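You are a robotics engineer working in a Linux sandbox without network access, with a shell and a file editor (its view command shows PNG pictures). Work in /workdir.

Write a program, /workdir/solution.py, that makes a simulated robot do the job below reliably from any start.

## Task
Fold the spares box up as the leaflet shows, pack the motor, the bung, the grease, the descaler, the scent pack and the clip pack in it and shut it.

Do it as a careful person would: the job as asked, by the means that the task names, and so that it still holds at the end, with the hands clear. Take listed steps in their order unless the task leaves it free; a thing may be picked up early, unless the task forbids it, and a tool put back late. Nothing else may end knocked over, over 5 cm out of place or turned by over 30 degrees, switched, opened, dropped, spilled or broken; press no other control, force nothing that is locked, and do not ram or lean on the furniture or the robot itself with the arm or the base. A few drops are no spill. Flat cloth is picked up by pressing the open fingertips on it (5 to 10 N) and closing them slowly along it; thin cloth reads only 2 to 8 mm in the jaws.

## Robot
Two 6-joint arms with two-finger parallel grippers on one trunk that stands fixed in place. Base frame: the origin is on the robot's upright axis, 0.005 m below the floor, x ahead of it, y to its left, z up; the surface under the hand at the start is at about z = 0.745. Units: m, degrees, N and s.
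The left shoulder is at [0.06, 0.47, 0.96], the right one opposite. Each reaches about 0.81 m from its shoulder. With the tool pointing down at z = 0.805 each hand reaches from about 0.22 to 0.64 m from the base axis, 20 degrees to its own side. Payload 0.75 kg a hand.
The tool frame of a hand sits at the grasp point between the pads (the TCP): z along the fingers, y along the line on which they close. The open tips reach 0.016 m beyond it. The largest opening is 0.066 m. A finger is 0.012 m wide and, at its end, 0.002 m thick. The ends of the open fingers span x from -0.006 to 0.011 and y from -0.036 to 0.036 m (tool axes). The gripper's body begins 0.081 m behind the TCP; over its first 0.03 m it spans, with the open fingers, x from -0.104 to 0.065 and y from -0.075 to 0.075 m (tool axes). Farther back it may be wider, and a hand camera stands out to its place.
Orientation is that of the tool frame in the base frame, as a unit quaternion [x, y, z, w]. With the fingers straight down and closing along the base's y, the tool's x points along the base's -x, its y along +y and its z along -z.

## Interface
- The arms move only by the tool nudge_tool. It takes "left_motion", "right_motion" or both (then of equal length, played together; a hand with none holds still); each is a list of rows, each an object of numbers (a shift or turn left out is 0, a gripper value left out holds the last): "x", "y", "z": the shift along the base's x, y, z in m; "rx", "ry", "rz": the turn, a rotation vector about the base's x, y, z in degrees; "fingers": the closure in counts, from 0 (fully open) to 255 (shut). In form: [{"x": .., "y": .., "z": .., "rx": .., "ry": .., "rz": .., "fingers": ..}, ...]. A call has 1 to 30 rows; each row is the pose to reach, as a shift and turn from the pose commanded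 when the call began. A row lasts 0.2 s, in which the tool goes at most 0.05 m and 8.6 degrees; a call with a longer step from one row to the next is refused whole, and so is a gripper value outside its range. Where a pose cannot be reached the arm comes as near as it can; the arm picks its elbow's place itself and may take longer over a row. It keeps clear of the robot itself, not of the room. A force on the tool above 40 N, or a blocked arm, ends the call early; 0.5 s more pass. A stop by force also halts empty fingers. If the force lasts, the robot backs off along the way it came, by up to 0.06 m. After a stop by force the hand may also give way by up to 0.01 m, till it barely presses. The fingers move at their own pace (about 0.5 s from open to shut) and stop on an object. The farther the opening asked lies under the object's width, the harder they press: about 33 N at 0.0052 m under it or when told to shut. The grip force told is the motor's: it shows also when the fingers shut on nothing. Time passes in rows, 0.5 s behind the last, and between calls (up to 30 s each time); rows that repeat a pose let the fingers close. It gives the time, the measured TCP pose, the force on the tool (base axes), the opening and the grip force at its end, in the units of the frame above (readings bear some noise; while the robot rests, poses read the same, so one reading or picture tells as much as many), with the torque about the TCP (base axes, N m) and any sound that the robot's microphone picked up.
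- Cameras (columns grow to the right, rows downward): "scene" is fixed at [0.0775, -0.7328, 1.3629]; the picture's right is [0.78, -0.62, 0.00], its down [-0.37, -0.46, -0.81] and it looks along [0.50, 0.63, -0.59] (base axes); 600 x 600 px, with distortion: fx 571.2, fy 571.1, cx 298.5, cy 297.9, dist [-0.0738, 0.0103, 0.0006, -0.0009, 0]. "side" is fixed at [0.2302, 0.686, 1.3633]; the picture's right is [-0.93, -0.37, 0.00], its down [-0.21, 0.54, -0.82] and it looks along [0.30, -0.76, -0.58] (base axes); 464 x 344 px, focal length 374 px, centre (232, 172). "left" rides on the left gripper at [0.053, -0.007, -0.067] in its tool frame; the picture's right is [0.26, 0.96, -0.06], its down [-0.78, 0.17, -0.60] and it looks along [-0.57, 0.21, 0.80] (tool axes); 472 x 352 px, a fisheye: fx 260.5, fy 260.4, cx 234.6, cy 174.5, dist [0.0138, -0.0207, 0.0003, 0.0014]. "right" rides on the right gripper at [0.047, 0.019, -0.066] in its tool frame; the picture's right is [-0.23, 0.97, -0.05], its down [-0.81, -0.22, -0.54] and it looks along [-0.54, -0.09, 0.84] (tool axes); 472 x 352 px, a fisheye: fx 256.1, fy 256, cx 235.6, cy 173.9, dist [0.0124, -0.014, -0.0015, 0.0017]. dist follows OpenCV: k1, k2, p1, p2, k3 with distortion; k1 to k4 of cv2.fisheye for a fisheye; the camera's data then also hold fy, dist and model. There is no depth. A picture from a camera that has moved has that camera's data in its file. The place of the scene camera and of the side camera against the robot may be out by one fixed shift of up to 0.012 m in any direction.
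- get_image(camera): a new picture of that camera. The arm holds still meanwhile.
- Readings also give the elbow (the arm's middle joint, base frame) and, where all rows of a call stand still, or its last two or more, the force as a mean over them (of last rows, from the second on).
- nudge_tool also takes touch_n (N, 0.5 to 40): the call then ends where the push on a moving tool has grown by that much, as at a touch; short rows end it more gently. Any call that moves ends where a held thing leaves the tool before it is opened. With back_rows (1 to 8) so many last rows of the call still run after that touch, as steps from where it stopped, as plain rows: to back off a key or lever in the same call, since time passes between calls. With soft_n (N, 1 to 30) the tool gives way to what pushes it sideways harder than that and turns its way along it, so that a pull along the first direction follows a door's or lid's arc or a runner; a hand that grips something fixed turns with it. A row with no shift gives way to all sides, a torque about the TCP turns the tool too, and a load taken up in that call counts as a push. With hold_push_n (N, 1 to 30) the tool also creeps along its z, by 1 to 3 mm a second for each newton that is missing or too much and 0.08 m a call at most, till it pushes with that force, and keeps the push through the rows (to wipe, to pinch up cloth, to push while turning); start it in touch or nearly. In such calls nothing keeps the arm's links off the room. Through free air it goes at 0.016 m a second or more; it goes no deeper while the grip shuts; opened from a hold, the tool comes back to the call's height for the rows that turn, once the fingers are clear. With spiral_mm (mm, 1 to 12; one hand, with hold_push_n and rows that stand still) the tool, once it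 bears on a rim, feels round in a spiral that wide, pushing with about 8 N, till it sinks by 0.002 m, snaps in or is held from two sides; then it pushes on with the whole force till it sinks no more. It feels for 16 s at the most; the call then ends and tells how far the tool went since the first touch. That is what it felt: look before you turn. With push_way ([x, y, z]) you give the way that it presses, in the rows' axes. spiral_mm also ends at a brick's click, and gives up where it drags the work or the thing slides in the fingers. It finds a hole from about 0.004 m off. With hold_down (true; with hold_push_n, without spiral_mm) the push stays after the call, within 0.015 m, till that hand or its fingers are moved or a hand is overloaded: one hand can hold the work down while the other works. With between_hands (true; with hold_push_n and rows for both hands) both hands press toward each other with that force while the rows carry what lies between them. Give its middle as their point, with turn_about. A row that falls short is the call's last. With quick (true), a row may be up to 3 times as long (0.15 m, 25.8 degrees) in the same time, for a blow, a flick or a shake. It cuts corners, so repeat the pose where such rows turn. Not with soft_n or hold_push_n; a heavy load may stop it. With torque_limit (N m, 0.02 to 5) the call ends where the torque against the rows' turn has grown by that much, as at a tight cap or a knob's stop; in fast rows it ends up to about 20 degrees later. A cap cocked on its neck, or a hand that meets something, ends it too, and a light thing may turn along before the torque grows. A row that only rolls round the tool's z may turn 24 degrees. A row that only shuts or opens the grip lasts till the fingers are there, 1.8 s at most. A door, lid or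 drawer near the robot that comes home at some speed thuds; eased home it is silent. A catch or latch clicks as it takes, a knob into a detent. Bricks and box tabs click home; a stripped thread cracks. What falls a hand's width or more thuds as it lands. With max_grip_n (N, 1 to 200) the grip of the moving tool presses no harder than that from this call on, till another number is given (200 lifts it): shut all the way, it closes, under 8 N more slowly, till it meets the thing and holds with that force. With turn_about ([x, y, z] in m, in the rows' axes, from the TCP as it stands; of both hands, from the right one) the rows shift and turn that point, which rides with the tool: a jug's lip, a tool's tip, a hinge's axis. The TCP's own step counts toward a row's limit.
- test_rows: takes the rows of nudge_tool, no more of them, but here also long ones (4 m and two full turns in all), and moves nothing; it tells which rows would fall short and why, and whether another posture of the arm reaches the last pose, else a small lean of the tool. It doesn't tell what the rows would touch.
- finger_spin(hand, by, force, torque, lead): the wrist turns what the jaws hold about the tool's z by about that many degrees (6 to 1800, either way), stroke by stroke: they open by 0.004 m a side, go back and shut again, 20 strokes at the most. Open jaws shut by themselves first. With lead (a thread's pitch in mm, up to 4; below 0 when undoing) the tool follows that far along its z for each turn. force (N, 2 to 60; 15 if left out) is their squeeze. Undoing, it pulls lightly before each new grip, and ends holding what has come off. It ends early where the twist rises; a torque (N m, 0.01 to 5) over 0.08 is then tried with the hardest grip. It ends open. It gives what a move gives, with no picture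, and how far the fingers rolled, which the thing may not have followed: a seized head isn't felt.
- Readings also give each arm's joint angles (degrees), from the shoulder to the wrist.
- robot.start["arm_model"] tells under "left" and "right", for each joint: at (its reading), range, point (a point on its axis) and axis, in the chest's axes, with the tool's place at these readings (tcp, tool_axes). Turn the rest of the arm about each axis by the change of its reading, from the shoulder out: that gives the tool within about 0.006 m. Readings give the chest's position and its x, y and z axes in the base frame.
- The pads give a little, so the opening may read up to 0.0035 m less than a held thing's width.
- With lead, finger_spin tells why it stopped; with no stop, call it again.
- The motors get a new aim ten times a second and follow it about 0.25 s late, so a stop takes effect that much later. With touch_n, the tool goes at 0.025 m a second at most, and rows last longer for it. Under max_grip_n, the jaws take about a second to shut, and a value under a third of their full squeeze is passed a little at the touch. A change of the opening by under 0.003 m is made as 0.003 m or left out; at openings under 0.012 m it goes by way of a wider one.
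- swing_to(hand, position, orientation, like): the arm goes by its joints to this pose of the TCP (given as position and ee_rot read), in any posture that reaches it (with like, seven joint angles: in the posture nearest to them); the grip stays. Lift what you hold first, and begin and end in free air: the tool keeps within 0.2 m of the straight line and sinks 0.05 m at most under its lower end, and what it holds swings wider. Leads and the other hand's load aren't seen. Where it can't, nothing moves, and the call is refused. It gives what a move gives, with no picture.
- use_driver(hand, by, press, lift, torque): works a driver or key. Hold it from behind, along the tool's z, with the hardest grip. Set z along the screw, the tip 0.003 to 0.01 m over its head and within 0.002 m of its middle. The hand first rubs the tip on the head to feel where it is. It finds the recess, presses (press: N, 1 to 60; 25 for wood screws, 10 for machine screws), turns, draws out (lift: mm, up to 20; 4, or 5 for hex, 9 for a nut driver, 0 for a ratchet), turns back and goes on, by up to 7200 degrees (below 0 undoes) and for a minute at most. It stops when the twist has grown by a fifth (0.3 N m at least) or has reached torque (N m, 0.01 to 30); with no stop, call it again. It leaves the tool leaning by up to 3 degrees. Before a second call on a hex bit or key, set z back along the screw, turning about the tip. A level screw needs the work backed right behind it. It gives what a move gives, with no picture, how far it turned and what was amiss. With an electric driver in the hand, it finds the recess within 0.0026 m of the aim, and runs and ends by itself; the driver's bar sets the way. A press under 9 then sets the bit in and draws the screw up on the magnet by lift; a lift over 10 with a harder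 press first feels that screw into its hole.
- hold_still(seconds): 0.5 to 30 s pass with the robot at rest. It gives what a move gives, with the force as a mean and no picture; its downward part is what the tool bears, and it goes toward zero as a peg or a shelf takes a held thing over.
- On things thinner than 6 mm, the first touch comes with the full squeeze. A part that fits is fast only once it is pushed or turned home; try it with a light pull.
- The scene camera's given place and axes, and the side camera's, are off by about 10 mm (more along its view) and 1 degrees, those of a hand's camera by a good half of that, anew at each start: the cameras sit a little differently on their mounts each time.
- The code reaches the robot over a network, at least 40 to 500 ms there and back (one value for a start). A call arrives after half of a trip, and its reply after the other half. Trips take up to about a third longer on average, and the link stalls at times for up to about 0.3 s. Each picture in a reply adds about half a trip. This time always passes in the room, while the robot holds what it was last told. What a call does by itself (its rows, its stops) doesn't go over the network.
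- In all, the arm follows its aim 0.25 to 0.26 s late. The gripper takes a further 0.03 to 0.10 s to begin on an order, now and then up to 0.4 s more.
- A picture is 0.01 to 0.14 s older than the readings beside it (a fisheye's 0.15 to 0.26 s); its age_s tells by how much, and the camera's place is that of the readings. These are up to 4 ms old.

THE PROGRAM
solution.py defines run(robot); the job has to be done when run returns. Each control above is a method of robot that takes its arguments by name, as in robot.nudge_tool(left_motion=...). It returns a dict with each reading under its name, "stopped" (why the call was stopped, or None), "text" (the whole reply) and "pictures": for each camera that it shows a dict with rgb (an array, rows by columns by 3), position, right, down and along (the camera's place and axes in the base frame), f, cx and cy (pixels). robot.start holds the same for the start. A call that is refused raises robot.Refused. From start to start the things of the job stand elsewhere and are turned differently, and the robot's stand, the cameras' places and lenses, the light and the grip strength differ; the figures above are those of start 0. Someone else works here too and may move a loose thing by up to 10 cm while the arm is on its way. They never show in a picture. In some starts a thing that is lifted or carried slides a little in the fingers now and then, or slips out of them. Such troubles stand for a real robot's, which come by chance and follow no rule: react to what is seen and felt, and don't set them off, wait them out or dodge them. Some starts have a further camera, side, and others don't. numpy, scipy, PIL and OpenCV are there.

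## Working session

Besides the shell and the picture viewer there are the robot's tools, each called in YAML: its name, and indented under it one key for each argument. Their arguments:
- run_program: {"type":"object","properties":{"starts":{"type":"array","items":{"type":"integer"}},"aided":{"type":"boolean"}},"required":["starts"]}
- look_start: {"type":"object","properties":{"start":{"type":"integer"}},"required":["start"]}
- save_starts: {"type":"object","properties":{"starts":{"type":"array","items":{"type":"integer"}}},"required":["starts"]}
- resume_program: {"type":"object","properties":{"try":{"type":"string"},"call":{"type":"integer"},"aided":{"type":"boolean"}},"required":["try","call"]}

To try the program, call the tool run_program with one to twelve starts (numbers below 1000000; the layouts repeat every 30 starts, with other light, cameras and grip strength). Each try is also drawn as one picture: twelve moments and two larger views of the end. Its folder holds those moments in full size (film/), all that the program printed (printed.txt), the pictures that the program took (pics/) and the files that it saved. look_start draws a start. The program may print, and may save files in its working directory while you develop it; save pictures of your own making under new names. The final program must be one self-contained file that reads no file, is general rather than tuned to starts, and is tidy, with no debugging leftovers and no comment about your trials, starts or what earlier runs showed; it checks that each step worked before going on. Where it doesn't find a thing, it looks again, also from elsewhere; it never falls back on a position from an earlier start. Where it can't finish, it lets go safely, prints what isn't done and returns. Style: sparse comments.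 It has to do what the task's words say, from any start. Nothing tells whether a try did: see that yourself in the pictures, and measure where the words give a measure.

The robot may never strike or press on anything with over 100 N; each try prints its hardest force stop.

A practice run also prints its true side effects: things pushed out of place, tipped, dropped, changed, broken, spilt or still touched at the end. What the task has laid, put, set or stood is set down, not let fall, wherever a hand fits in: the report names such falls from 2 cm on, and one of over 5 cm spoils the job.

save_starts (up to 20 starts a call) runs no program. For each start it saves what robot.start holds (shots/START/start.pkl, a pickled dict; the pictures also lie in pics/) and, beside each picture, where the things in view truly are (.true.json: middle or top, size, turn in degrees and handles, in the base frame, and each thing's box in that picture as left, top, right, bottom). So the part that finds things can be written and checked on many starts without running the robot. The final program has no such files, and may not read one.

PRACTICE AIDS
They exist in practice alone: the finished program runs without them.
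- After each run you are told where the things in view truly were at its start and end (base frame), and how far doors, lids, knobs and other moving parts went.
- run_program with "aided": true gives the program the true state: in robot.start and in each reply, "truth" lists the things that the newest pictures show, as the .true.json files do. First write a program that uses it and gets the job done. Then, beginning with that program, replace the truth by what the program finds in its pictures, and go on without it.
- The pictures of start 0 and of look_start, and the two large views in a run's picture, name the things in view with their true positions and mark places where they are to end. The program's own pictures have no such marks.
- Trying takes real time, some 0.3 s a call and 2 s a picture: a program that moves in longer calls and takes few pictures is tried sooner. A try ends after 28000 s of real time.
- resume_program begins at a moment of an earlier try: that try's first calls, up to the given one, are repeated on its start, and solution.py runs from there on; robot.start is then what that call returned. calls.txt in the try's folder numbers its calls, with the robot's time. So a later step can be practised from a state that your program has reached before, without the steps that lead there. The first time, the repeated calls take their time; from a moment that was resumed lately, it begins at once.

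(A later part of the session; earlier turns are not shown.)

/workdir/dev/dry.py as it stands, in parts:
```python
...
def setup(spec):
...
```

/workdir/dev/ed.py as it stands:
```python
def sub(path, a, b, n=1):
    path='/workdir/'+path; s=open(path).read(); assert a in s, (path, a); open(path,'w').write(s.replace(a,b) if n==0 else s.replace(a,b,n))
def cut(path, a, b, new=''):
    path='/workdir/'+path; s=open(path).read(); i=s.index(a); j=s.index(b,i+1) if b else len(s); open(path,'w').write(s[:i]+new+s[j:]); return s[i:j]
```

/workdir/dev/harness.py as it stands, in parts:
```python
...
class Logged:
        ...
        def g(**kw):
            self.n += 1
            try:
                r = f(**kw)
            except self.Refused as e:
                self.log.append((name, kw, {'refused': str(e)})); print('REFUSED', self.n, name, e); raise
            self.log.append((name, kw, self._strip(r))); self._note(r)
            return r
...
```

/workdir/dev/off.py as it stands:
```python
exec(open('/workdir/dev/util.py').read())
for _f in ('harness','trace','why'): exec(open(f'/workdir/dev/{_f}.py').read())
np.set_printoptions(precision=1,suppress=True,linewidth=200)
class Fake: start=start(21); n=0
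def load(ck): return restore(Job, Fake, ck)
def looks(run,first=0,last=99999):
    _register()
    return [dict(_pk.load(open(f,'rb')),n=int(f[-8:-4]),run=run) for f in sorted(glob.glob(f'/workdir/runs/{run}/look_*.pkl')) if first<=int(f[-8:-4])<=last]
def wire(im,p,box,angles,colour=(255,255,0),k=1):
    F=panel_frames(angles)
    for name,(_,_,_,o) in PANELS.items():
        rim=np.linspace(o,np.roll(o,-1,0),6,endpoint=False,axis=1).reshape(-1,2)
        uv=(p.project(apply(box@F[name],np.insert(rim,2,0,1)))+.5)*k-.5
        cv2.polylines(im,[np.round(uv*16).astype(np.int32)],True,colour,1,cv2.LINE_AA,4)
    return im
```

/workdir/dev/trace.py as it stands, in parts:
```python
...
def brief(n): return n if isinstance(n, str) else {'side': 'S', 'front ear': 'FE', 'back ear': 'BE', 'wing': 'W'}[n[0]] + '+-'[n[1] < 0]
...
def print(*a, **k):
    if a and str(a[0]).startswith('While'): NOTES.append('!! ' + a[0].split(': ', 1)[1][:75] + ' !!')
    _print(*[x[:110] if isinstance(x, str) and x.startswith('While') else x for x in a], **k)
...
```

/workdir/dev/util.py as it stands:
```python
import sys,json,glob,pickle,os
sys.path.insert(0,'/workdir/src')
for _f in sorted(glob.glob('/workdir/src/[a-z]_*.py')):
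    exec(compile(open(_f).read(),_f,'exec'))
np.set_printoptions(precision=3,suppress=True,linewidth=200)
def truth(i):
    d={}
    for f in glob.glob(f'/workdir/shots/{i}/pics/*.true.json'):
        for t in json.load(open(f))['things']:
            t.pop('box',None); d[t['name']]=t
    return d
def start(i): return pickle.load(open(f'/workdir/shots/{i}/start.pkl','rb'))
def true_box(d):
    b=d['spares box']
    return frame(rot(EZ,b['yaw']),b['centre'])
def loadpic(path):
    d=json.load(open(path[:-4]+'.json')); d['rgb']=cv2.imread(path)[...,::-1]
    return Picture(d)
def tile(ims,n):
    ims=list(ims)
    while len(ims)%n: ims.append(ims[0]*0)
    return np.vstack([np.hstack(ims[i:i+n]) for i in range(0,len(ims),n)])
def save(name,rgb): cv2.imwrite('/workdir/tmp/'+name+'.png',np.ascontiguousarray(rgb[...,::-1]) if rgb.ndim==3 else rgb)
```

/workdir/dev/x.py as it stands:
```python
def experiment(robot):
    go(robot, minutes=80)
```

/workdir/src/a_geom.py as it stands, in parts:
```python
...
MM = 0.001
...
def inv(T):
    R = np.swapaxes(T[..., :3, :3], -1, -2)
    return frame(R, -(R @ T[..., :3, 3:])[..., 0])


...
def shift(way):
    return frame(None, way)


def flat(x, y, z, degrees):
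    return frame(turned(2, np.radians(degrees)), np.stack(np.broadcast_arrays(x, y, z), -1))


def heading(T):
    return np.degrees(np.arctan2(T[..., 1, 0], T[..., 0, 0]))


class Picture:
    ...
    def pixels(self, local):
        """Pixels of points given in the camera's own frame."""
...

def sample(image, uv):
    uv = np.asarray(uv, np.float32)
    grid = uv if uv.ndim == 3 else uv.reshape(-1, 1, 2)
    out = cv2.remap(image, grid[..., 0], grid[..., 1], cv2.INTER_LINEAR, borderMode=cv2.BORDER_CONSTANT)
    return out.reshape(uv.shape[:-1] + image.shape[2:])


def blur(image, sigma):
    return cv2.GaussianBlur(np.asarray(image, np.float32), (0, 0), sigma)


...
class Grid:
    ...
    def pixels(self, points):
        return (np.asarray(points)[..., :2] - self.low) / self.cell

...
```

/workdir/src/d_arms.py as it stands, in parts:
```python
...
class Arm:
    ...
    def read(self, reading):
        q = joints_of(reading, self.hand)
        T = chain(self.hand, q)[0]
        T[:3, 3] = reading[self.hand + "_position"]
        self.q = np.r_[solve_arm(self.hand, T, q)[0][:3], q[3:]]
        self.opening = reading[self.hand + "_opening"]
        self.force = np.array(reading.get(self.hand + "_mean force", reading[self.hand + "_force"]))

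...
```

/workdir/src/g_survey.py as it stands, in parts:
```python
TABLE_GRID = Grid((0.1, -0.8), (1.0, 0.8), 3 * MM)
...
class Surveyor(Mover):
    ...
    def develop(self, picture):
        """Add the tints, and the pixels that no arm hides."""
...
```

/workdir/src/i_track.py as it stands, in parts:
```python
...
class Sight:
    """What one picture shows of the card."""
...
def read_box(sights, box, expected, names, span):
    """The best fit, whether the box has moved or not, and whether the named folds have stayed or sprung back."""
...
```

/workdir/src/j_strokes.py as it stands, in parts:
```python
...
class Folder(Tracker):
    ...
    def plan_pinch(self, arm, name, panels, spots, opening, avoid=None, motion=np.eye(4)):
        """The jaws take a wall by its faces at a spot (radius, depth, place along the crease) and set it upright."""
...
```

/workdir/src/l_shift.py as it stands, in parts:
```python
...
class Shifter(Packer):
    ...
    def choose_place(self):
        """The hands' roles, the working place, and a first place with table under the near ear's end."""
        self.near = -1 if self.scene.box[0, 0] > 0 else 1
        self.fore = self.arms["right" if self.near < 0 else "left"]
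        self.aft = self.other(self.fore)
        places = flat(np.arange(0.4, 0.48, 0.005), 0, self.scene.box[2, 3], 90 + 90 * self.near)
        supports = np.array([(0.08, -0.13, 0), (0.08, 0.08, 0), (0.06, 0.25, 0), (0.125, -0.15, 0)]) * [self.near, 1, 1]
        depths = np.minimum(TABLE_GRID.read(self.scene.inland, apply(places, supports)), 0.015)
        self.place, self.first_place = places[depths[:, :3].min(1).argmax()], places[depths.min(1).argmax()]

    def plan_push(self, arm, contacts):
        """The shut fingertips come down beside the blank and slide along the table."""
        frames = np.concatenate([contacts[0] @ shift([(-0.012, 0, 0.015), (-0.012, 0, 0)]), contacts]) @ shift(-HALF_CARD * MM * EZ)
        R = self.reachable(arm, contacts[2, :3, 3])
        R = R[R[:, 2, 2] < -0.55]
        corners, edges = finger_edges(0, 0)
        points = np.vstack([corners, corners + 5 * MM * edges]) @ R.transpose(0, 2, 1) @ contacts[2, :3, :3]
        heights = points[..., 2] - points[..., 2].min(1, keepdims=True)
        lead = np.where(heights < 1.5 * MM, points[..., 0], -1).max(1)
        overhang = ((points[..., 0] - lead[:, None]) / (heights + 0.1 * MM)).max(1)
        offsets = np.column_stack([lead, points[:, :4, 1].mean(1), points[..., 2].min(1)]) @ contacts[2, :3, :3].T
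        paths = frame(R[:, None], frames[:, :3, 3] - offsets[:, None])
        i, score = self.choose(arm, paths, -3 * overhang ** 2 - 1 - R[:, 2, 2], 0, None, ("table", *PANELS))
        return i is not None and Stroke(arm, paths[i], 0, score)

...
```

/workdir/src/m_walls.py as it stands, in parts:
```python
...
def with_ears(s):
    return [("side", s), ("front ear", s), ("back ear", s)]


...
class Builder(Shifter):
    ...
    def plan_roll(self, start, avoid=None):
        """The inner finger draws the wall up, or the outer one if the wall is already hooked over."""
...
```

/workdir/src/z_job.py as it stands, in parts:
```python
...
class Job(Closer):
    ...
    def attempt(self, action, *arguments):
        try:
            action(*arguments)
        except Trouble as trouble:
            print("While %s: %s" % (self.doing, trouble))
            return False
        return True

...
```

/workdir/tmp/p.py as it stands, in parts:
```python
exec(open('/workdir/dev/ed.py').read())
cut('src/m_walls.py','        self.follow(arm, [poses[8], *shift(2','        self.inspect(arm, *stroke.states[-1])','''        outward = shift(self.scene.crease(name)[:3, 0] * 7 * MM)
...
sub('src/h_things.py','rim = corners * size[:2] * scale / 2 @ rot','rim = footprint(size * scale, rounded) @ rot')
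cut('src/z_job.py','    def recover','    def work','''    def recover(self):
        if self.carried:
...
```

```bash
cd /workdir && grep -h -B1 "roll_front" runs/06[5678]_start*/trace.txt | grep -v recover | grep -v "^--" | cut -c1-150 | grep -v "no room"; cat dev/why.py; ls runs/068_start34 | grep ck_4
```

```text
#433 raise_front  L-0.4 R-0.8 [408 -8 2] front=43 S-=88
#450 roll_front  L-2.4 R-0.2 [408 -10 3] front=88 rim=80 inner=94 FE-=89 S+=88
#328 raise_front  R-0.4 L-0.8 [418 0 180] front=40 S+=89
#448 drag_box  R-0.0 [406 4 180]
#454 raise_front  L-0.4 R-0.8 [391 2 -0] front=42 S-=90
#473 roll_front  L-2.5 R-0.2 [392 4 -1] front=89 rim=80 inner=101 S+=90
#403 raise_front  L-0.4 R-0.8 [394 4 -1] front=41 S-=89
#419 roll_front  L-2.8 R-0.2 [395 6 -1] front=90 rim=80 inner=109 FE-=89 S+=89
#451 raise_front  L-0.4 R-0.8 [396 2 -1] front=42 S-=89
#468 roll_front  L-4.6 R-0.6 [387 -8 -2] front=51 rim=52 inner=52 FE-=89 S+=89
#497 roll_front  L-3.1 R-0.4 [361 -29 -7] front=89 rim=80 inner=108
#318 raise_front  L-0.4 R-0.8 [407 7 -1] front=41 S-=88
#337 roll_front  L-3.0 R-0.2 [409 6 -2] front=91 rim=80 inner=98 FE-=89 S+=90 BE+=88
#381 raise_front  L-0.4 R-0.8 [439 0 2] front=42 S-=89
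#435 roll_front  L-7.8 R-0.2 [442 -1 2] front=89 rim=80 inner=100 S-=89 FE-=89 S+=89
#327 raise_front  L-0.5 R-0.9 [398 6 3] front=42 S-=89
#345 roll_front  L-1.4 R-0.1 [400 6 4] front=89 rim=80 inner=100 S+=88
#347 raise_front  L-0.4 R-0.8 [399 -0 0] front=42 S-=89
#366 roll_front  L-2.4 R-1.2 [401 0 0] front=89 rim=80 inner=99 S+=89 FE+=89
#368 raise_front  L-0.5 R-0.8 [400 9 4] front=43 S-=89
#385 roll_front  L-0.8 R-0.1 [403 10 3] front=90 rim=80 inner=108 FE-=88 S+=89
#322 raise_front  L-0.5 R-0.8 [394 7 0] front=41 S-=90
#340 roll_front  L-1.2 R-0.2 [395 12 1] front=87 rim=80 inner=101 FE-=89 S+=88
#325 raise_front  L-0.5 R-0.8 [399 2 -1] front=41 S-=90 S+=78
#342 roll_front  L-2.5 R-0.2 [400 5 -1] front=89 rim=80 inner=100 S+=89 FE+=89
_choose=Mover.choose
def explain(self, arm, paths, merit, opening, states=None, touched=(), finger=0, avoid=None, floor=-np.inf):
    r=_choose(self, arm, paths, merit, opening, states, touched, finger, avoid, floor)
    if not len(paths): print('  why: no paths'); return r
    q, spare = arm.solve(paths, arm.solve(paths[:, paths.shape[1] // 2])[0][:, None]); pm=posture_margin(q, spare)
    i=r[0] if r[0] is not None else np.argmax(np.minimum(pm.min(1),0.5)*10+merit)
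    print('  why',r,'merit %.1f'%merit[i],'posture',pm[i],np.degrees(q[i,pm[i].argmin()]).round())
    names=['table','stand',*self.scene.blocks,*PANELS,*self.scene.things]
    for k in range(paths.shape[1]):
        b=arm_balls(arm,q[i,k],np.broadcast_to(opening,paths.shape[1])[k])
        g=np.array([self.scene.gaps(*b,states and states[k],touched,finger,[m for m in names if m!=n]) for n in names]+([(ball_gaps(*b,*avoid)-12*MM)*COMFORT/(25*MM)] if avoid else []))/COMFORT
        a,c=np.unravel_index(g.argmin(),g.shape)
        if g.min()<0.7: print('     step',k,getattr((names+['other arm'])[a],'name',(names+['other arm'])[a]),'ball',c,round(g.min(),2))
    return r
def why(on=True): Mover.choose=explain if on else _choose
ck_400.pkl
ck_406.pkl
ck_410.pkl
ck_413.pkl
ck_415.pkl
ck_418.pkl
ck_420.pkl
ck_423.pkl
ck_425.pkl
ck_428.pkl
ck_430.pkl
ck_433.pkl
ck_435.pkl
ck_459.pkl
ck_473.pkl
ck_493.pkl
```

```bash
cd /workdir && cat > tmp/q1.py <<'E'
exec(open('/workdir/dev/off.py').read())
why()
for ck in ['068_start34/ck_400.pkl','068_start34/ck_435.pkl','068_start33/ck_337.pkl','068_start43/ck_342.pkl']:
    j=load(ck); print(ck, {brief(k):round(v) for k,v in j.scene.angles.items()}, j.scene.box[:3,3]*1000, {k:(v[0][:3,3]*1000,heading(v[0])) for k,v in j.scene.blocks.items()})
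    side=('side',-j.near)
    roll=j.plan_roll(46)
    spots = [(40, 0, -side[1] * y) for y in (0, 20, 35)]
    s=j.plan_pinch(j.aft, side, with_ears(side[1]), spots, 0.04, roll.balls)
    if s: print(s.score, (inv(j.scene.box)@s.poses[1])[:3]*[1,1,1,1000])
E
OMP_NUM_THREADS=1 python3 tmp/q1.py
```

```text
068_start34/ck_400.pkl {'bottom': 0, 'front': 42, 'rim': 0, 'inner': 0, 'back': 0, 'lid': 0, 'flap': 0, 'S-': 89, 'FE-': 86, 'BE-': 92, 'W-': 0, 'S+': 76, 'FE+': 86, 'BE+': 90, 'W+': 0} [439.2   0.3 742.1] {'leaflet': (array([781. , 118. , 740.5]), np.float64(7.999999999999998))}
  why (np.int64(1), np.float64(-0.23031204954394305)) merit 0.0 posture [1.9 2.1 2.2 2.1 1.9 1.7 1.5 1.1 0.8 0.8] [44. 54. 57.  4. 70. 48.]
  why (None, -inf) merit -6.0 posture [ 0.4 -0.   0.4] [-27.  66.  53. -74.  60.  93.]
068_start34/ck_435.pkl {'bottom': 0, 'front': 40, 'rim': 0, 'inner': 4, 'back': 0, 'lid': 0, 'flap': 0, 'S-': 86, 'FE-': 93, 'BE-': 91, 'W-': 0, 'S+': 76, 'FE+': 86, 'BE+': 90, 'W+': 0} [439.6  -1.1 742.1] {'leaflet': (array([781. , 118. , 740.5]), np.float64(7.999999999999998))}
  why (np.int64(1), np.float64(-0.22667797268416903)) merit 0.0 posture [1.9 2.1 2.2 2.1 1.9 1.7 1.5 1.1 0.8 0.8] [44. 54. 57.  4. 69. 48.]
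  why (None, -inf) merit -5.8 posture [ 0.3 -0.   0.5] [-28.  66.  50. -67.  60.  87.]
068_start33/ck_337.pkl {'bottom': 0, 'front': 41, 'rim': 0, 'inner': 0, 'back': 0, 'lid': 0, 'flap': 0, 'S-': 88, 'FE-': 85, 'BE-': 92, 'W-': 0, 'S+': 77, 'FE+': 86, 'BE+': 91, 'W+': 0} [406.6   7.  745.3] {'leaflet': (array([745. ,  13. , 743.7]), np.float64(0.0))}
  why (np.int64(1), np.float64(-0.1617639631109843)) merit 0.0 posture [2.1 2.  2.  2.2 2.3 2.  1.8 1.4 1.1 1.1] [48. 50. 65.  3. 65. 48.]
  why (np.int64(155), np.float64(-3.096414284177399)) merit -2.1 posture [0.7 0.4 0.8] [-30.  61.  58. -60.  59. -89.]
-3.096414284177399 [[  0.2  -1.   -0.1 100.8]
 [ -0.6   0.   -0.8  35. ]
 [  0.7   0.2  -0.6  38.9]]
068_start43/ck_342.pkl {'bottom': 0, 'front': 41, 'rim': 0, 'inner': 0, 'back': 0, 'lid': 0, 'flap': 0, 'S-': 90, 'FE-': 87, 'BE-': 91, 'W-': 0, 'S+': 78, 'FE+': 85, 'BE+': 91, 'W+': 0} [399.3   2.  738.2] {'leaflet': (array([649. ,  94. , 736.6]), np.float64(-6.000000000000001))}
  why (np.int64(1), np.float64(-0.16475592357930186)) merit 0.0 posture [2.1 2.  1.9 2.1 2.2 2.1 1.8 1.5 1.2 1.1] [49. 49. 68.  1. 63. 50.]
  why (np.int64(155), np.float64(-2.746380447348837)) merit -1.8 posture [0.7 0.4 0.8] [-32.  60.  61. -59.  57. -86.]
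-2.746380447348837 [[ 0.2 -1.  -0.1 99.9]
 [-0.6 -0.  -0.8 35. ]
 [ 0.7  0.2 -0.6 39.1]]
```

```bash
cd /workdir && cat dev/dry.py; cat dev/sv.py; cat src/b_kin.py | sed -n 1,80p
```

```text
"""Kinematic dry run: python3 dev/dry.py LAYOUT[:x,y,yaw] ... ; env V=1 verbose, UNTIL=label, FROM=..."""
exec(open('/workdir/dev/util.py').read())
import time, traceback
np.set_printoptions(precision=1,suppress=True,linewidth=200)
V=int(os.environ.get('V',0)); UNTIL=os.environ.get('UNTIL'); notes=[]; clock=[0]
def send(self, aims, openings=None, **o):
    clock[0]+=0.8+0.2*max(len(a.bridged(q,None)) for a,q in aims.items())
    for arm, qs in aims.items():
        m=posture_margin(*solve_arm(arm.hand,chain(arm.hand,np.array(qs))[0],np.array(qs)))
        if m[-1]<-0.1: notes.append('posture%s%.1f'%(arm.hand[0],m.min()))
        arm.told = qs[-1]; arm.q = qs[-1] + arm.lag(qs[-1], arm.way)
        if openings and arm in openings:
            arm.asked = np.ravel(openings[arm])[-1]; arm.opening=arm.asked or (0.035 if o.get('max_grip_n')==10 else 0.0084 if arm.holds=='front' else 0.0023 if arm.holds else 0)
        c,r=arm_balls(arm,np.array(qs),arm.opening); oth=self.other(arm)
        g=ball_gaps(c,r,*arm_balls(oth,oth.q,oth.opening)).min()
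        if g<0.008 and len(aims)==1: notes.append('arms%d'%(g*1000))
Rig.send=send; STIFFNESS=STIFFNESS*1e3
Rig.look=lambda s,a:None; Arm.learn_lag=lambda s,m:None
def check_thing(self,arm,thing): self.view(arm,thing.pose[:3,3]+EZ*THING_LEVEL,0.2,lambda s:-8*s[:,2]); return True
Finder.check_thing=check_thing; Finder.still_there=lambda *a:True
Sight=lambda *a:None; read_box=lambda s,box,angles,*a:(box,angles,1); Tracker.confirm=lambda *a:None; Surveyor.develop=lambda s,p:p
_begin=Folder.begin
def begin(self,s,exact=False):
    R = self.scene.box[:3, :3].T @ s.poses[-1][:3, :3]; z = R[:, 2]; az, tilt = np.degrees(np.arctan2(z[1], z[0])), np.degrees(np.arccos(-z[2])); r = pointing(az, tilt, 0).T @ R
    notes.append('%s%.1f'%(s.arm.hand[0].upper(),s.score)+(' (%.0f,%.0f,%.0f)'%(az,tilt,np.degrees(np.arctan2(r[1,0],r[0,0]))) if V else '')); _begin(self,s,exact)
Folder.begin=begin
class Done(Exception): pass
def act(self,action,*args):
    if self.doing==UNTIL: raise Done
    if action==self.lock_front: self.clicks=2
    t=time.time(); notes.clear(); tag=action.__name__+','.join(str(getattr(a,'name',a))[:16] for a in args[:1]).replace("'",'').replace(' ','')
    try: action(*args)
    except Trouble as e:
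        print('\n  FAIL',tag,e,[f.name for f in traceback.extract_tb(e.__traceback__)][1:],notes)
        globals()['failed']=self,action,args; raise Done
    if action==self.push_blank:
        self.scene.box=between(self.before,self.scene.box,rng.normal(1,0.1))@flat(*rng.normal(0,0.003,2),0,rng.normal(0,1)); tag='push>%.0f'%misplacement(self.scene.box,self.place)
    self.before=self.scene.box
    if V or any(not n[0].isupper() or float(n[1:])<-1.5 for n in notes) or 'drag' in tag: print(tag,*notes,*(['%.1fs'%(time.time()-t)] if V else []),end='\n' if V else '; ',flush=True)
    return True
Job.attempt=act; Arm.clear=np.ones((352,472),bool)
def setup(spec):
    i=int(spec.split(':')[0]); d=truth(i)
    class Fake: start=start(i)
    job=Job(Fake); sc=job.scene; sc.box=true_box(d); sc.table=sc.box[2,3]-0.0016
    g=TABLE_GRID; P=g.points(sc.table); green=np.zeros(g.shape,bool)
    for p in Fake.start['pictures'].values():
        p=Picture(p); t=sample(p.rgb,p.project(P)).astype(int); green|=(t[...,1]*2>1.1*(t[...,0]+t[...,2])+3)&(t[...,1]>1.03*t[...,0])&(apply(inv(p.pose),P)[...,2]>0.1)
    green=patches(grown(grown(green,-2),2),2000); sc.inland=rectangle_depth(g,blur(green,1),green)
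    F=flat(max(0.62,apply(sc.box,OUTLINE[0])[:,0].max()+0.03,*[d[k]['centre'][0]+0.06 for k in KINDS if abs(d[k]['centre'][1])<0.25]),0,sc.table,0)
    sc.blocks={'leaflet':(F@frame(rot(EY,18)),[-0.004,-0.22,0],[0.35,0.22,0.3])}
    sc.things=[Thing(k,flat(*d[k]['centre'][:2],sc.table,d[k]['yaw']),np.array(KINDS[k][0])*MM,KINDS[k][1]) for k in KINDS]
    if ':' in spec:
        x,y,yaw=map(float,spec.split(':')[1].split(',')); sc.box=flat(x*MM,y*MM,sc.box[2,3],yaw); sc.inland+=1
    job.choose_place(); job.before=sc.box
    if ':' in spec:
        job.place=job.first_place=sc.box
        for t,(x,y) in zip(sc.things,[(.4,-.4),(.5,-.4),(.45,-.5),(.4,.52),(.5,.52),(.6,.45)]): t.pose[:2,3]=x,y; t.pose[:3,:3]=np.eye(3)
    return job
rng=np.random.default_rng(0)
if __name__=='__main__':
  for spec in sys.argv[1:]:
    job=setup(spec); t=time.time(); clock[0]=0
    print('==',spec,'x%.0f/%.0f'%(job.first_place[0,3]/MM,job.place[0,3]/MM),'miss %.0f'%misplacement(job.scene.box,job.place),end=': ')
    try: job.work()
    except Done: pass
    print('| %.0f s cpu, %.0f s sim'%(time.time()-t,clock[0]))
"""Survey benchmark: python3 dev/sv.py PART NPARTS [spot]"""
_main=__name__=='__main__'; __name__='x'
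exec(open('/workdir/dev/lf.py').read())
RUNS=sorted({f.split('/')[1] for f in glob.glob('runs/*/look_000*')})
def surveyed(run):
    cks=sorted(int(f.split('_')[-1][:-4]) for f in glob.glob(f'runs/{run}/ck_*.pkl') if f.split('_')[-1][:-4].isdigit())
    n=[c for c in cks if c>40][0]; job=load(f'{run}/ck_{n}.pkl'); ps=[]
    for l in looks(run,0,n)[:28]:
        p=l['picture']; p.arm=job.arms[p.arm.hand]; p.pose=p.arm.tool(p.q)@p.arm.lens(); ps.append(p)
    for arm in job.arms.values(): job.learn_colours(arm,[p for p in ps if p.arm is arm])
    return job,[job.develop(p) for p in ps]
if _main:
  for run in RUNS[int(sys.argv[1])::int(sys.argv[2])]:
    try: job,ps=surveyed(run)
    except Exception as e: continue
    sc=job.scene; sc.things=[]; job.map_table(ps); d=truth(int(run.split('start')[1])%30); g=TABLE_GRID
    edge=[g.xy[0,np.argmax(sc.inland[int(g.pixels([0,y])[1])]>0),0]/MM for y in (-.3,.3)]
    F=sc.blocks['leaflet'][0]; out='%s edge %.0f yaw %.1f leaf %.0f %.0f %.0f gap %.0f'%(run[2:].replace('start',''),np.mean(edge),np.degrees(np.arctan2(edge[0]-edge[1],600)),*F[:2,3]/MM,heading(F),g.read(sc.inland,F[:3,3]-.2*unit(F[:3,0]*[1,1,0]))/MM+200)
    if len(sys.argv)>3:
        found={t.name:t for t in job.spot(list(KINDS),ps,g)}; G=sc.box@inv(true_box(d))
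        out+=' min %.0f'%(min(g.read(sc.inland,apply(G,d[k]['centre'])) for k in KINDS)/MM)
        for k in KINDS:
            e=k in found and np.linalg.norm((found[k].pose[:3,3]-apply(G,d[k]['centre']))[:2])
            if k not in found or e>.02 or found[k].score<.45: out+=' %s:'%k[:3]+('%.0f/%.2f'%(e/MM,found[k].score) if k in found else 'MISS')
    print(out,flush=True)
SHOULDER = np.array([0.06, 0.47, 0.96])
UPPER_ARM = np.array([0.05955, 0.0, 0.3])
FOREARM, WRIST = 0.3, 0.1997
JOINT_RANGE = np.radians([[-175, 175], [-104, 70], [2, 178], [-175, 175], [-105, 126], [-175, 175]])
EASY_POSTURE = np.radians([0, 0, 90, 0, 90, 0])
SIDE = {"left": 1, "right": -1}


def joints_of(reading, hand):
    """The six moving joints in radians, with the same senses for both arms."""
    q = np.radians(np.delete(np.array(reading[hand + "_joint angles"], float), 2))
    return q * [-SIDE[hand], 1, 1, -SIDE[hand], 1, -SIDE[hand]]


def chain(hand, q):
    """Tool pose, and a point and the axis of each joint."""
    q = np.moveaxis(q, -1, 0)
    R2 = turned(2, q[0]) @ turned(1, q[1])
    R3 = R2 @ turned(1, q[2])
    R5 = R3 @ turned(2, q[3]) @ turned(1, q[4])
    shoulder = SHOULDER * [1, SIDE[hand], 1] + 0 * R2[..., 0]
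    elbow = shoulder + R2 @ UPPER_ARM
    wrist = elbow + R3[..., 2] * FOREARM
    tool = frame(R5 @ turned(2, q[5]), wrist + R5[..., 2] * WRIST)
    points = np.stack([shoulder, shoulder, elbow, wrist, wrist, wrist], -2)
    axes = np.stack([EZ + 0 * wrist, R2[..., 1], R2[..., 1], R3[..., 2], R5[..., 1], R5[..., 2]], -2)
    return tool, points, axes


def solve_arm(hand, T, near=None):
    """Joint angles for tool poses, and the reach that is left in metres."""
    d = T[..., :3, 3] - T[..., :3, 2] * WRIST - SHOULDER * [1, SIDE[hand], 1]
    span, upper = np.linalg.norm(d, axis=-1), np.linalg.norm(UPPER_ARM)
    crook = np.arctan2(UPPER_ARM[0], UPPER_ARM[2])
    at_shoulder = np.arccos(np.clip((upper ** 2 + span ** 2 - FOREARM ** 2) / (2 * upper * span), -1, 1))
    at_elbow = np.arccos(np.clip((upper ** 2 + FOREARM ** 2 - span ** 2) / (2 * upper * FOREARM), -1, 1))
    q = [np.arctan2(d[..., 1], d[..., 0]), np.arctan2(np.hypot(d[..., 0], d[..., 1]), d[..., 2]) - at_shoulder - crook,
         np.pi - at_elbow + crook]
    W = turned(1, -q[1] - q[2]) @ turned(2, -q[0]) @ T[..., :3, :3]
    q = np.stack(q + [np.arctan2(W[..., 1, 2], W[..., 0, 2]), np.arccos(np.clip(W[..., 2, 2], -1, 1)),
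                      np.arctan2(W[..., 2, 1], -W[..., 2, 0])], -1)
    near, weights = (EASY_POSTURE, [0, 0, 0, 1, 0.5, 0]) if near is None else (near, np.ones(6))
    a, b = [o - 2 * np.pi * np.round((o - near) / (2 * np.pi))
            for o in (q, q * [1, 1, 1, 1, -1, 1] + [0, 0, 0, np.pi, 0, np.pi])]
    return np.where((abs(a - near) @ weights < abs(b - near) @ weights)[..., None], a, b), upper + FOREARM - span


def posture_margin(q, spare):
    """1 or more for an easy posture, below 0 for one that cannot be used."""
    limits = np.degrees(np.minimum(q - JOINT_RANGE[:, 0], JOINT_RANGE[:, 1] - q).min(-1))
    bend = np.abs(np.degrees(q[..., 4]))
    return np.minimum((spare - 0.004) / 0.025, np.min([(limits - 4) / 15, (bend - 9) / 15, (102 - bend) / 8], 0))


def aim(z, x):
    """Tool orientation with its fingers along z and its camera side toward x."""
    z = unit(z)
    y = unit(np.cross(z, x))
    return np.column_stack([np.cross(y, z), y, z])


def pointing(azimuth, tilt, roll):
    """Tool orientation: fingers tilted from straight down toward the azimuth, then rolled.

    At roll 0 the hand camera is underneath, on the side away from the azimuth."""
    return turned(2, np.radians(azimuth)) @ turned(1, np.radians(180 - tilt)) @ turned(2, np.radians(roll))


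def _orientations(step=10):
    ways = [(azimuth, tilt, roll) for tilt in range(0, 101, step) for roll in range(0, 360, 15)
            for azimuth in np.linspace(0, 360, 1 + round(360 / step * np.sin(np.radians(tilt))), endpoint=False)]
    return pointing(*np.transpose(ways))


ORIENTATIONS = _orientations()
```

```bash
cd /workdir && cat > tmp/q2.py <<'E'
__name__='x'
exec(open('/workdir/dev/dry.py').read())
for i in range(30):
    try:
        j=setup(str(i)); g=TABLE_GRID
        e=g.xy[0,np.argmax(j.scene.inland[int(g.pixels([0,0])[1])]>0),0]
        print(i,'e%.0f %.0f/%.0f'%(e/MM,j.first_place[0,3]/MM,j.place[0,3]/MM),end='; ')
    except Exception as ex: print(i,ex,end='; ')
E
OMP_NUM_THREADS=1 python3 tmp/q2.py; echo; cat > tmp/q3.py <<'E'
exec(open('/workdir/dev/off.py').read())
for run in sorted(glob.glob('runs/06[5678]_*')):
    cks=sorted(int(f.split('_')[-1][:-4]) for f in glob.glob(f'{run}/ck_*.pkl') if f.split('_')[-1][:-4].isdigit())
    if len(cks)<2: continue
    j=load(f'{run[5:]}/ck_{cks[1]}.pkl'); g=TABLE_GRID
    if j.place is None: continue
    e=g.xy[0,np.argmax(j.scene.inland[int(g.pixels([0,0])[1])]>0),0]
    print(run[5:],'e%.0f %.0f/%.0f'%(e/MM,j.first_place[0,3]/MM,j.place[0,3]/MM),end='; ')
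E
OMP_NUM_THREADS=1 python3 tmp/q3.py
```

```text
0 e262 400/400; 1 e163 400/400; 2 e250 410/400; 3 e256 400/400; 4 e166 400/400; 5 e205 400/400; 6 e214 400/400; 7 e265 400/400; 8 e214 400/400; 9 e199 400/400; 10 e208 400/400; 11 e247 400/400; 12 e196 400/400; 13 e226 400/400; 14 e205 400/400; 15 e256 400/400; 16 e196 400/400; 17 e229 400/400; 18 e100 400/400; 19 e196 400/400; 20 e256 400/400; 21 e283 420/400; 22 e259 400/400; 23 e232 400/400; 24 e244 400/400; 25 e241 415/400; 26 e268 400/400; 27 e241 400/400; 28 e232 400/400; 29 e196 400/400; 
065_start16 e193 400/400; 066_start11 e238 400/400; 066_start2 e250 410/400; 067_start31 e184 400/400; 067_start37 e268 405/405; 067_start42 e193 400/400; 067_start47 e259 420/400; 067_start53 e172 400/400; 067_start55 e256 425/400; 068_start33 e265 400/400; 068_start34 e325 475/440; 068_start35 e238 400/400; 068_start36 e244 400/400; 068_start38 e205 400/400; 068_start39 e220 400/400; 068_start40 e256 400/400; 068_start43 e220 400/400; 
```

```bash
cd /workdir && cat > tmp/e1.py <<'E'
exec(open('/workdir/dev/ed.py').read())
cut('src/a_geom.py','def sample(image, uv):','def blur(','''def sample(image, uv):
    uv = np.asarray(uv, np.float32)
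    grid = uv if uv.ndim == 3 else uv.reshape(-1, 1, 2)
    out = cv2.remap(image, grid[..., 0], grid[..., 1], cv2.INTER_LINEAR, borderMode=cv2.BORDER_CONSTANT) if uv.size else uv
    return out.reshape(uv.shape[:-1] + image.shape[2:])


''')
cut('src/l_shift.py','        places = flat(np.arange(0.4, 0.48','\n    def plan_push','''        places = flat(np.arange(0.4, 0.445, 0.005), 0, self.scene.box[2, 3], 90 + 90 * self.near)
        depths = TABLE_GRID.read(self.scene.inland, (places @ shift([0.125 * self.near, -0.15, 0]))[:, :3, 3])
        self.place, self.first_place = places[0], places[np.minimum(depths, 0.015).argmax()]
''')
sub('src/z_job.py','        except Trouble as trouble:','        except (Trouble, ArithmeticError, ValueError, IndexError, cv2.error) as trouble:')
E
python3 tmp/e1.py; dev/build.sh dev/trace.py dev/x.py; export OMP_NUM_THREADS=1; nproc; (python3 dev/dry.py 21 14 & python3 dev/dry.py 15 18 & python3 dev/dry.py 19 20 & wait) 2>&1 | cut -c1-900
```

```text
1
== 15 x400/400 miss 6: packscentpack L-1.7; == 21 x420/400 miss 1: packscentpack R-2.6; packclippack R-1.6; == 19 x400/400 miss 4: packclippack L-2.5; | 25 s cpu, 1304 s sim
== 14 x400/400 miss 1: roll_front L-2.9 R-0.2; | 27 s cpu, 1274 s sim
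== 20 x400/400 miss 4: packscentpack L-1.7; | 23 s cpu, 1164 s sim
| 25 s cpu, 1233 s sim
== 18 x400/400 miss 5: | 25 s cpu, 1255 s sim
| 24 s cpu, 1271 s sim
```

```bash
cd /workdir && cat > tmp/q4.py <<'E'
exec(open('/workdir/dev/off.py').read())
l=looks('068_start39')[-1]; print(l['n'],l['stack'],l['names'])
j=load('068_start39/'+sorted([os.path.basename(f) for f in glob.glob('runs/068_start39/ck_*.pkl') if f.split('_')[-1][:-4].isdigit()],key=lambda f:int(f[3:-4]))[-1])
p=l['picture']; s=Sight(j.develop(p),l['scene'])
r=read_box([s],l['scene'].box,l['scene'].angles,l['names'],0.04); print(r[2],{brief(k):round(v) for k,v in r[1].items()})
E
OMP_NUM_THREADS=1 python3 tmp/q4.py; tail -4 runs/068_start39/trace.txt
```

```text
447 ['raise_back', 'tip_and_sweep', '_traced_inspect', 'inspect', 'view_box', 'view'] ('back',)
0.9438202247191011 {'bottom': 0, 'front': 90, 'rim': 90, 'inner': 90, 'back': 33, 'lid': 0, 'flap': 0, 'S-': 90, 'FE-': 88, 'BE-': 92, 'W-': 0, 'S+': 91, 'FE+': 88, 'BE+': 93, 'W+': 0}
#368 raise_front  L-0.5 R-0.8 [400 9 4] front=43 S-=89
#385 roll_front  L-0.8 R-0.1 [403 10 3] front=90 rim=80 inner=108 FE-=88 S+=89
#414 lock_front 26 R-0.3 [401 10 4] rim=90 inner=90 S-=91
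#426 raise_back  R-0.0 L-0.4 [401 10 4] back=55
```

run_program:
  starts: [44,45,48,49,50,51,52,54,56,57,58,59]

```text
start 44: the simulator could not run this start; take another

start 45: the simulator could not run this start; take another

start 48: the simulator could not run this start; take another

start 49: the simulator could not run this start; take another

start 50: the simulator could not run this start; take another

start 51: the simulator could not run this start; take another

start 52: the simulator could not run this start; take another

start 54: the simulator could not run this start; take another

start 56: the simulator could not run this start; take another

start 57: the simulator could not run this start; take another

start 58: the simulator could not run this start; take another

start 59: the simulator could not run this start; take another
```

```bash
cd /workdir; df -h . /tmp | cat; du -sh runs; ls -dt runs/* | head -5; free -m; ls -la solution.py
```

```text
Filesystem      Size  Used Avail Use% Mounted on
/dev/vda        252G   11G   71G  13% /
/dev/vda        252G   11G   71G  13% /
8.9G	runs
runs/068_start34
runs/068_start35
runs/068_start38
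runs/068_start43
runs/068_start40
               total        used        free      shared  buff/cache   available
Mem:            3984         333        3252          13         637        3651
Swap:              0           0           0
-rw-r--r-- 1 agent agent 151423 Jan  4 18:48 solution.py
```

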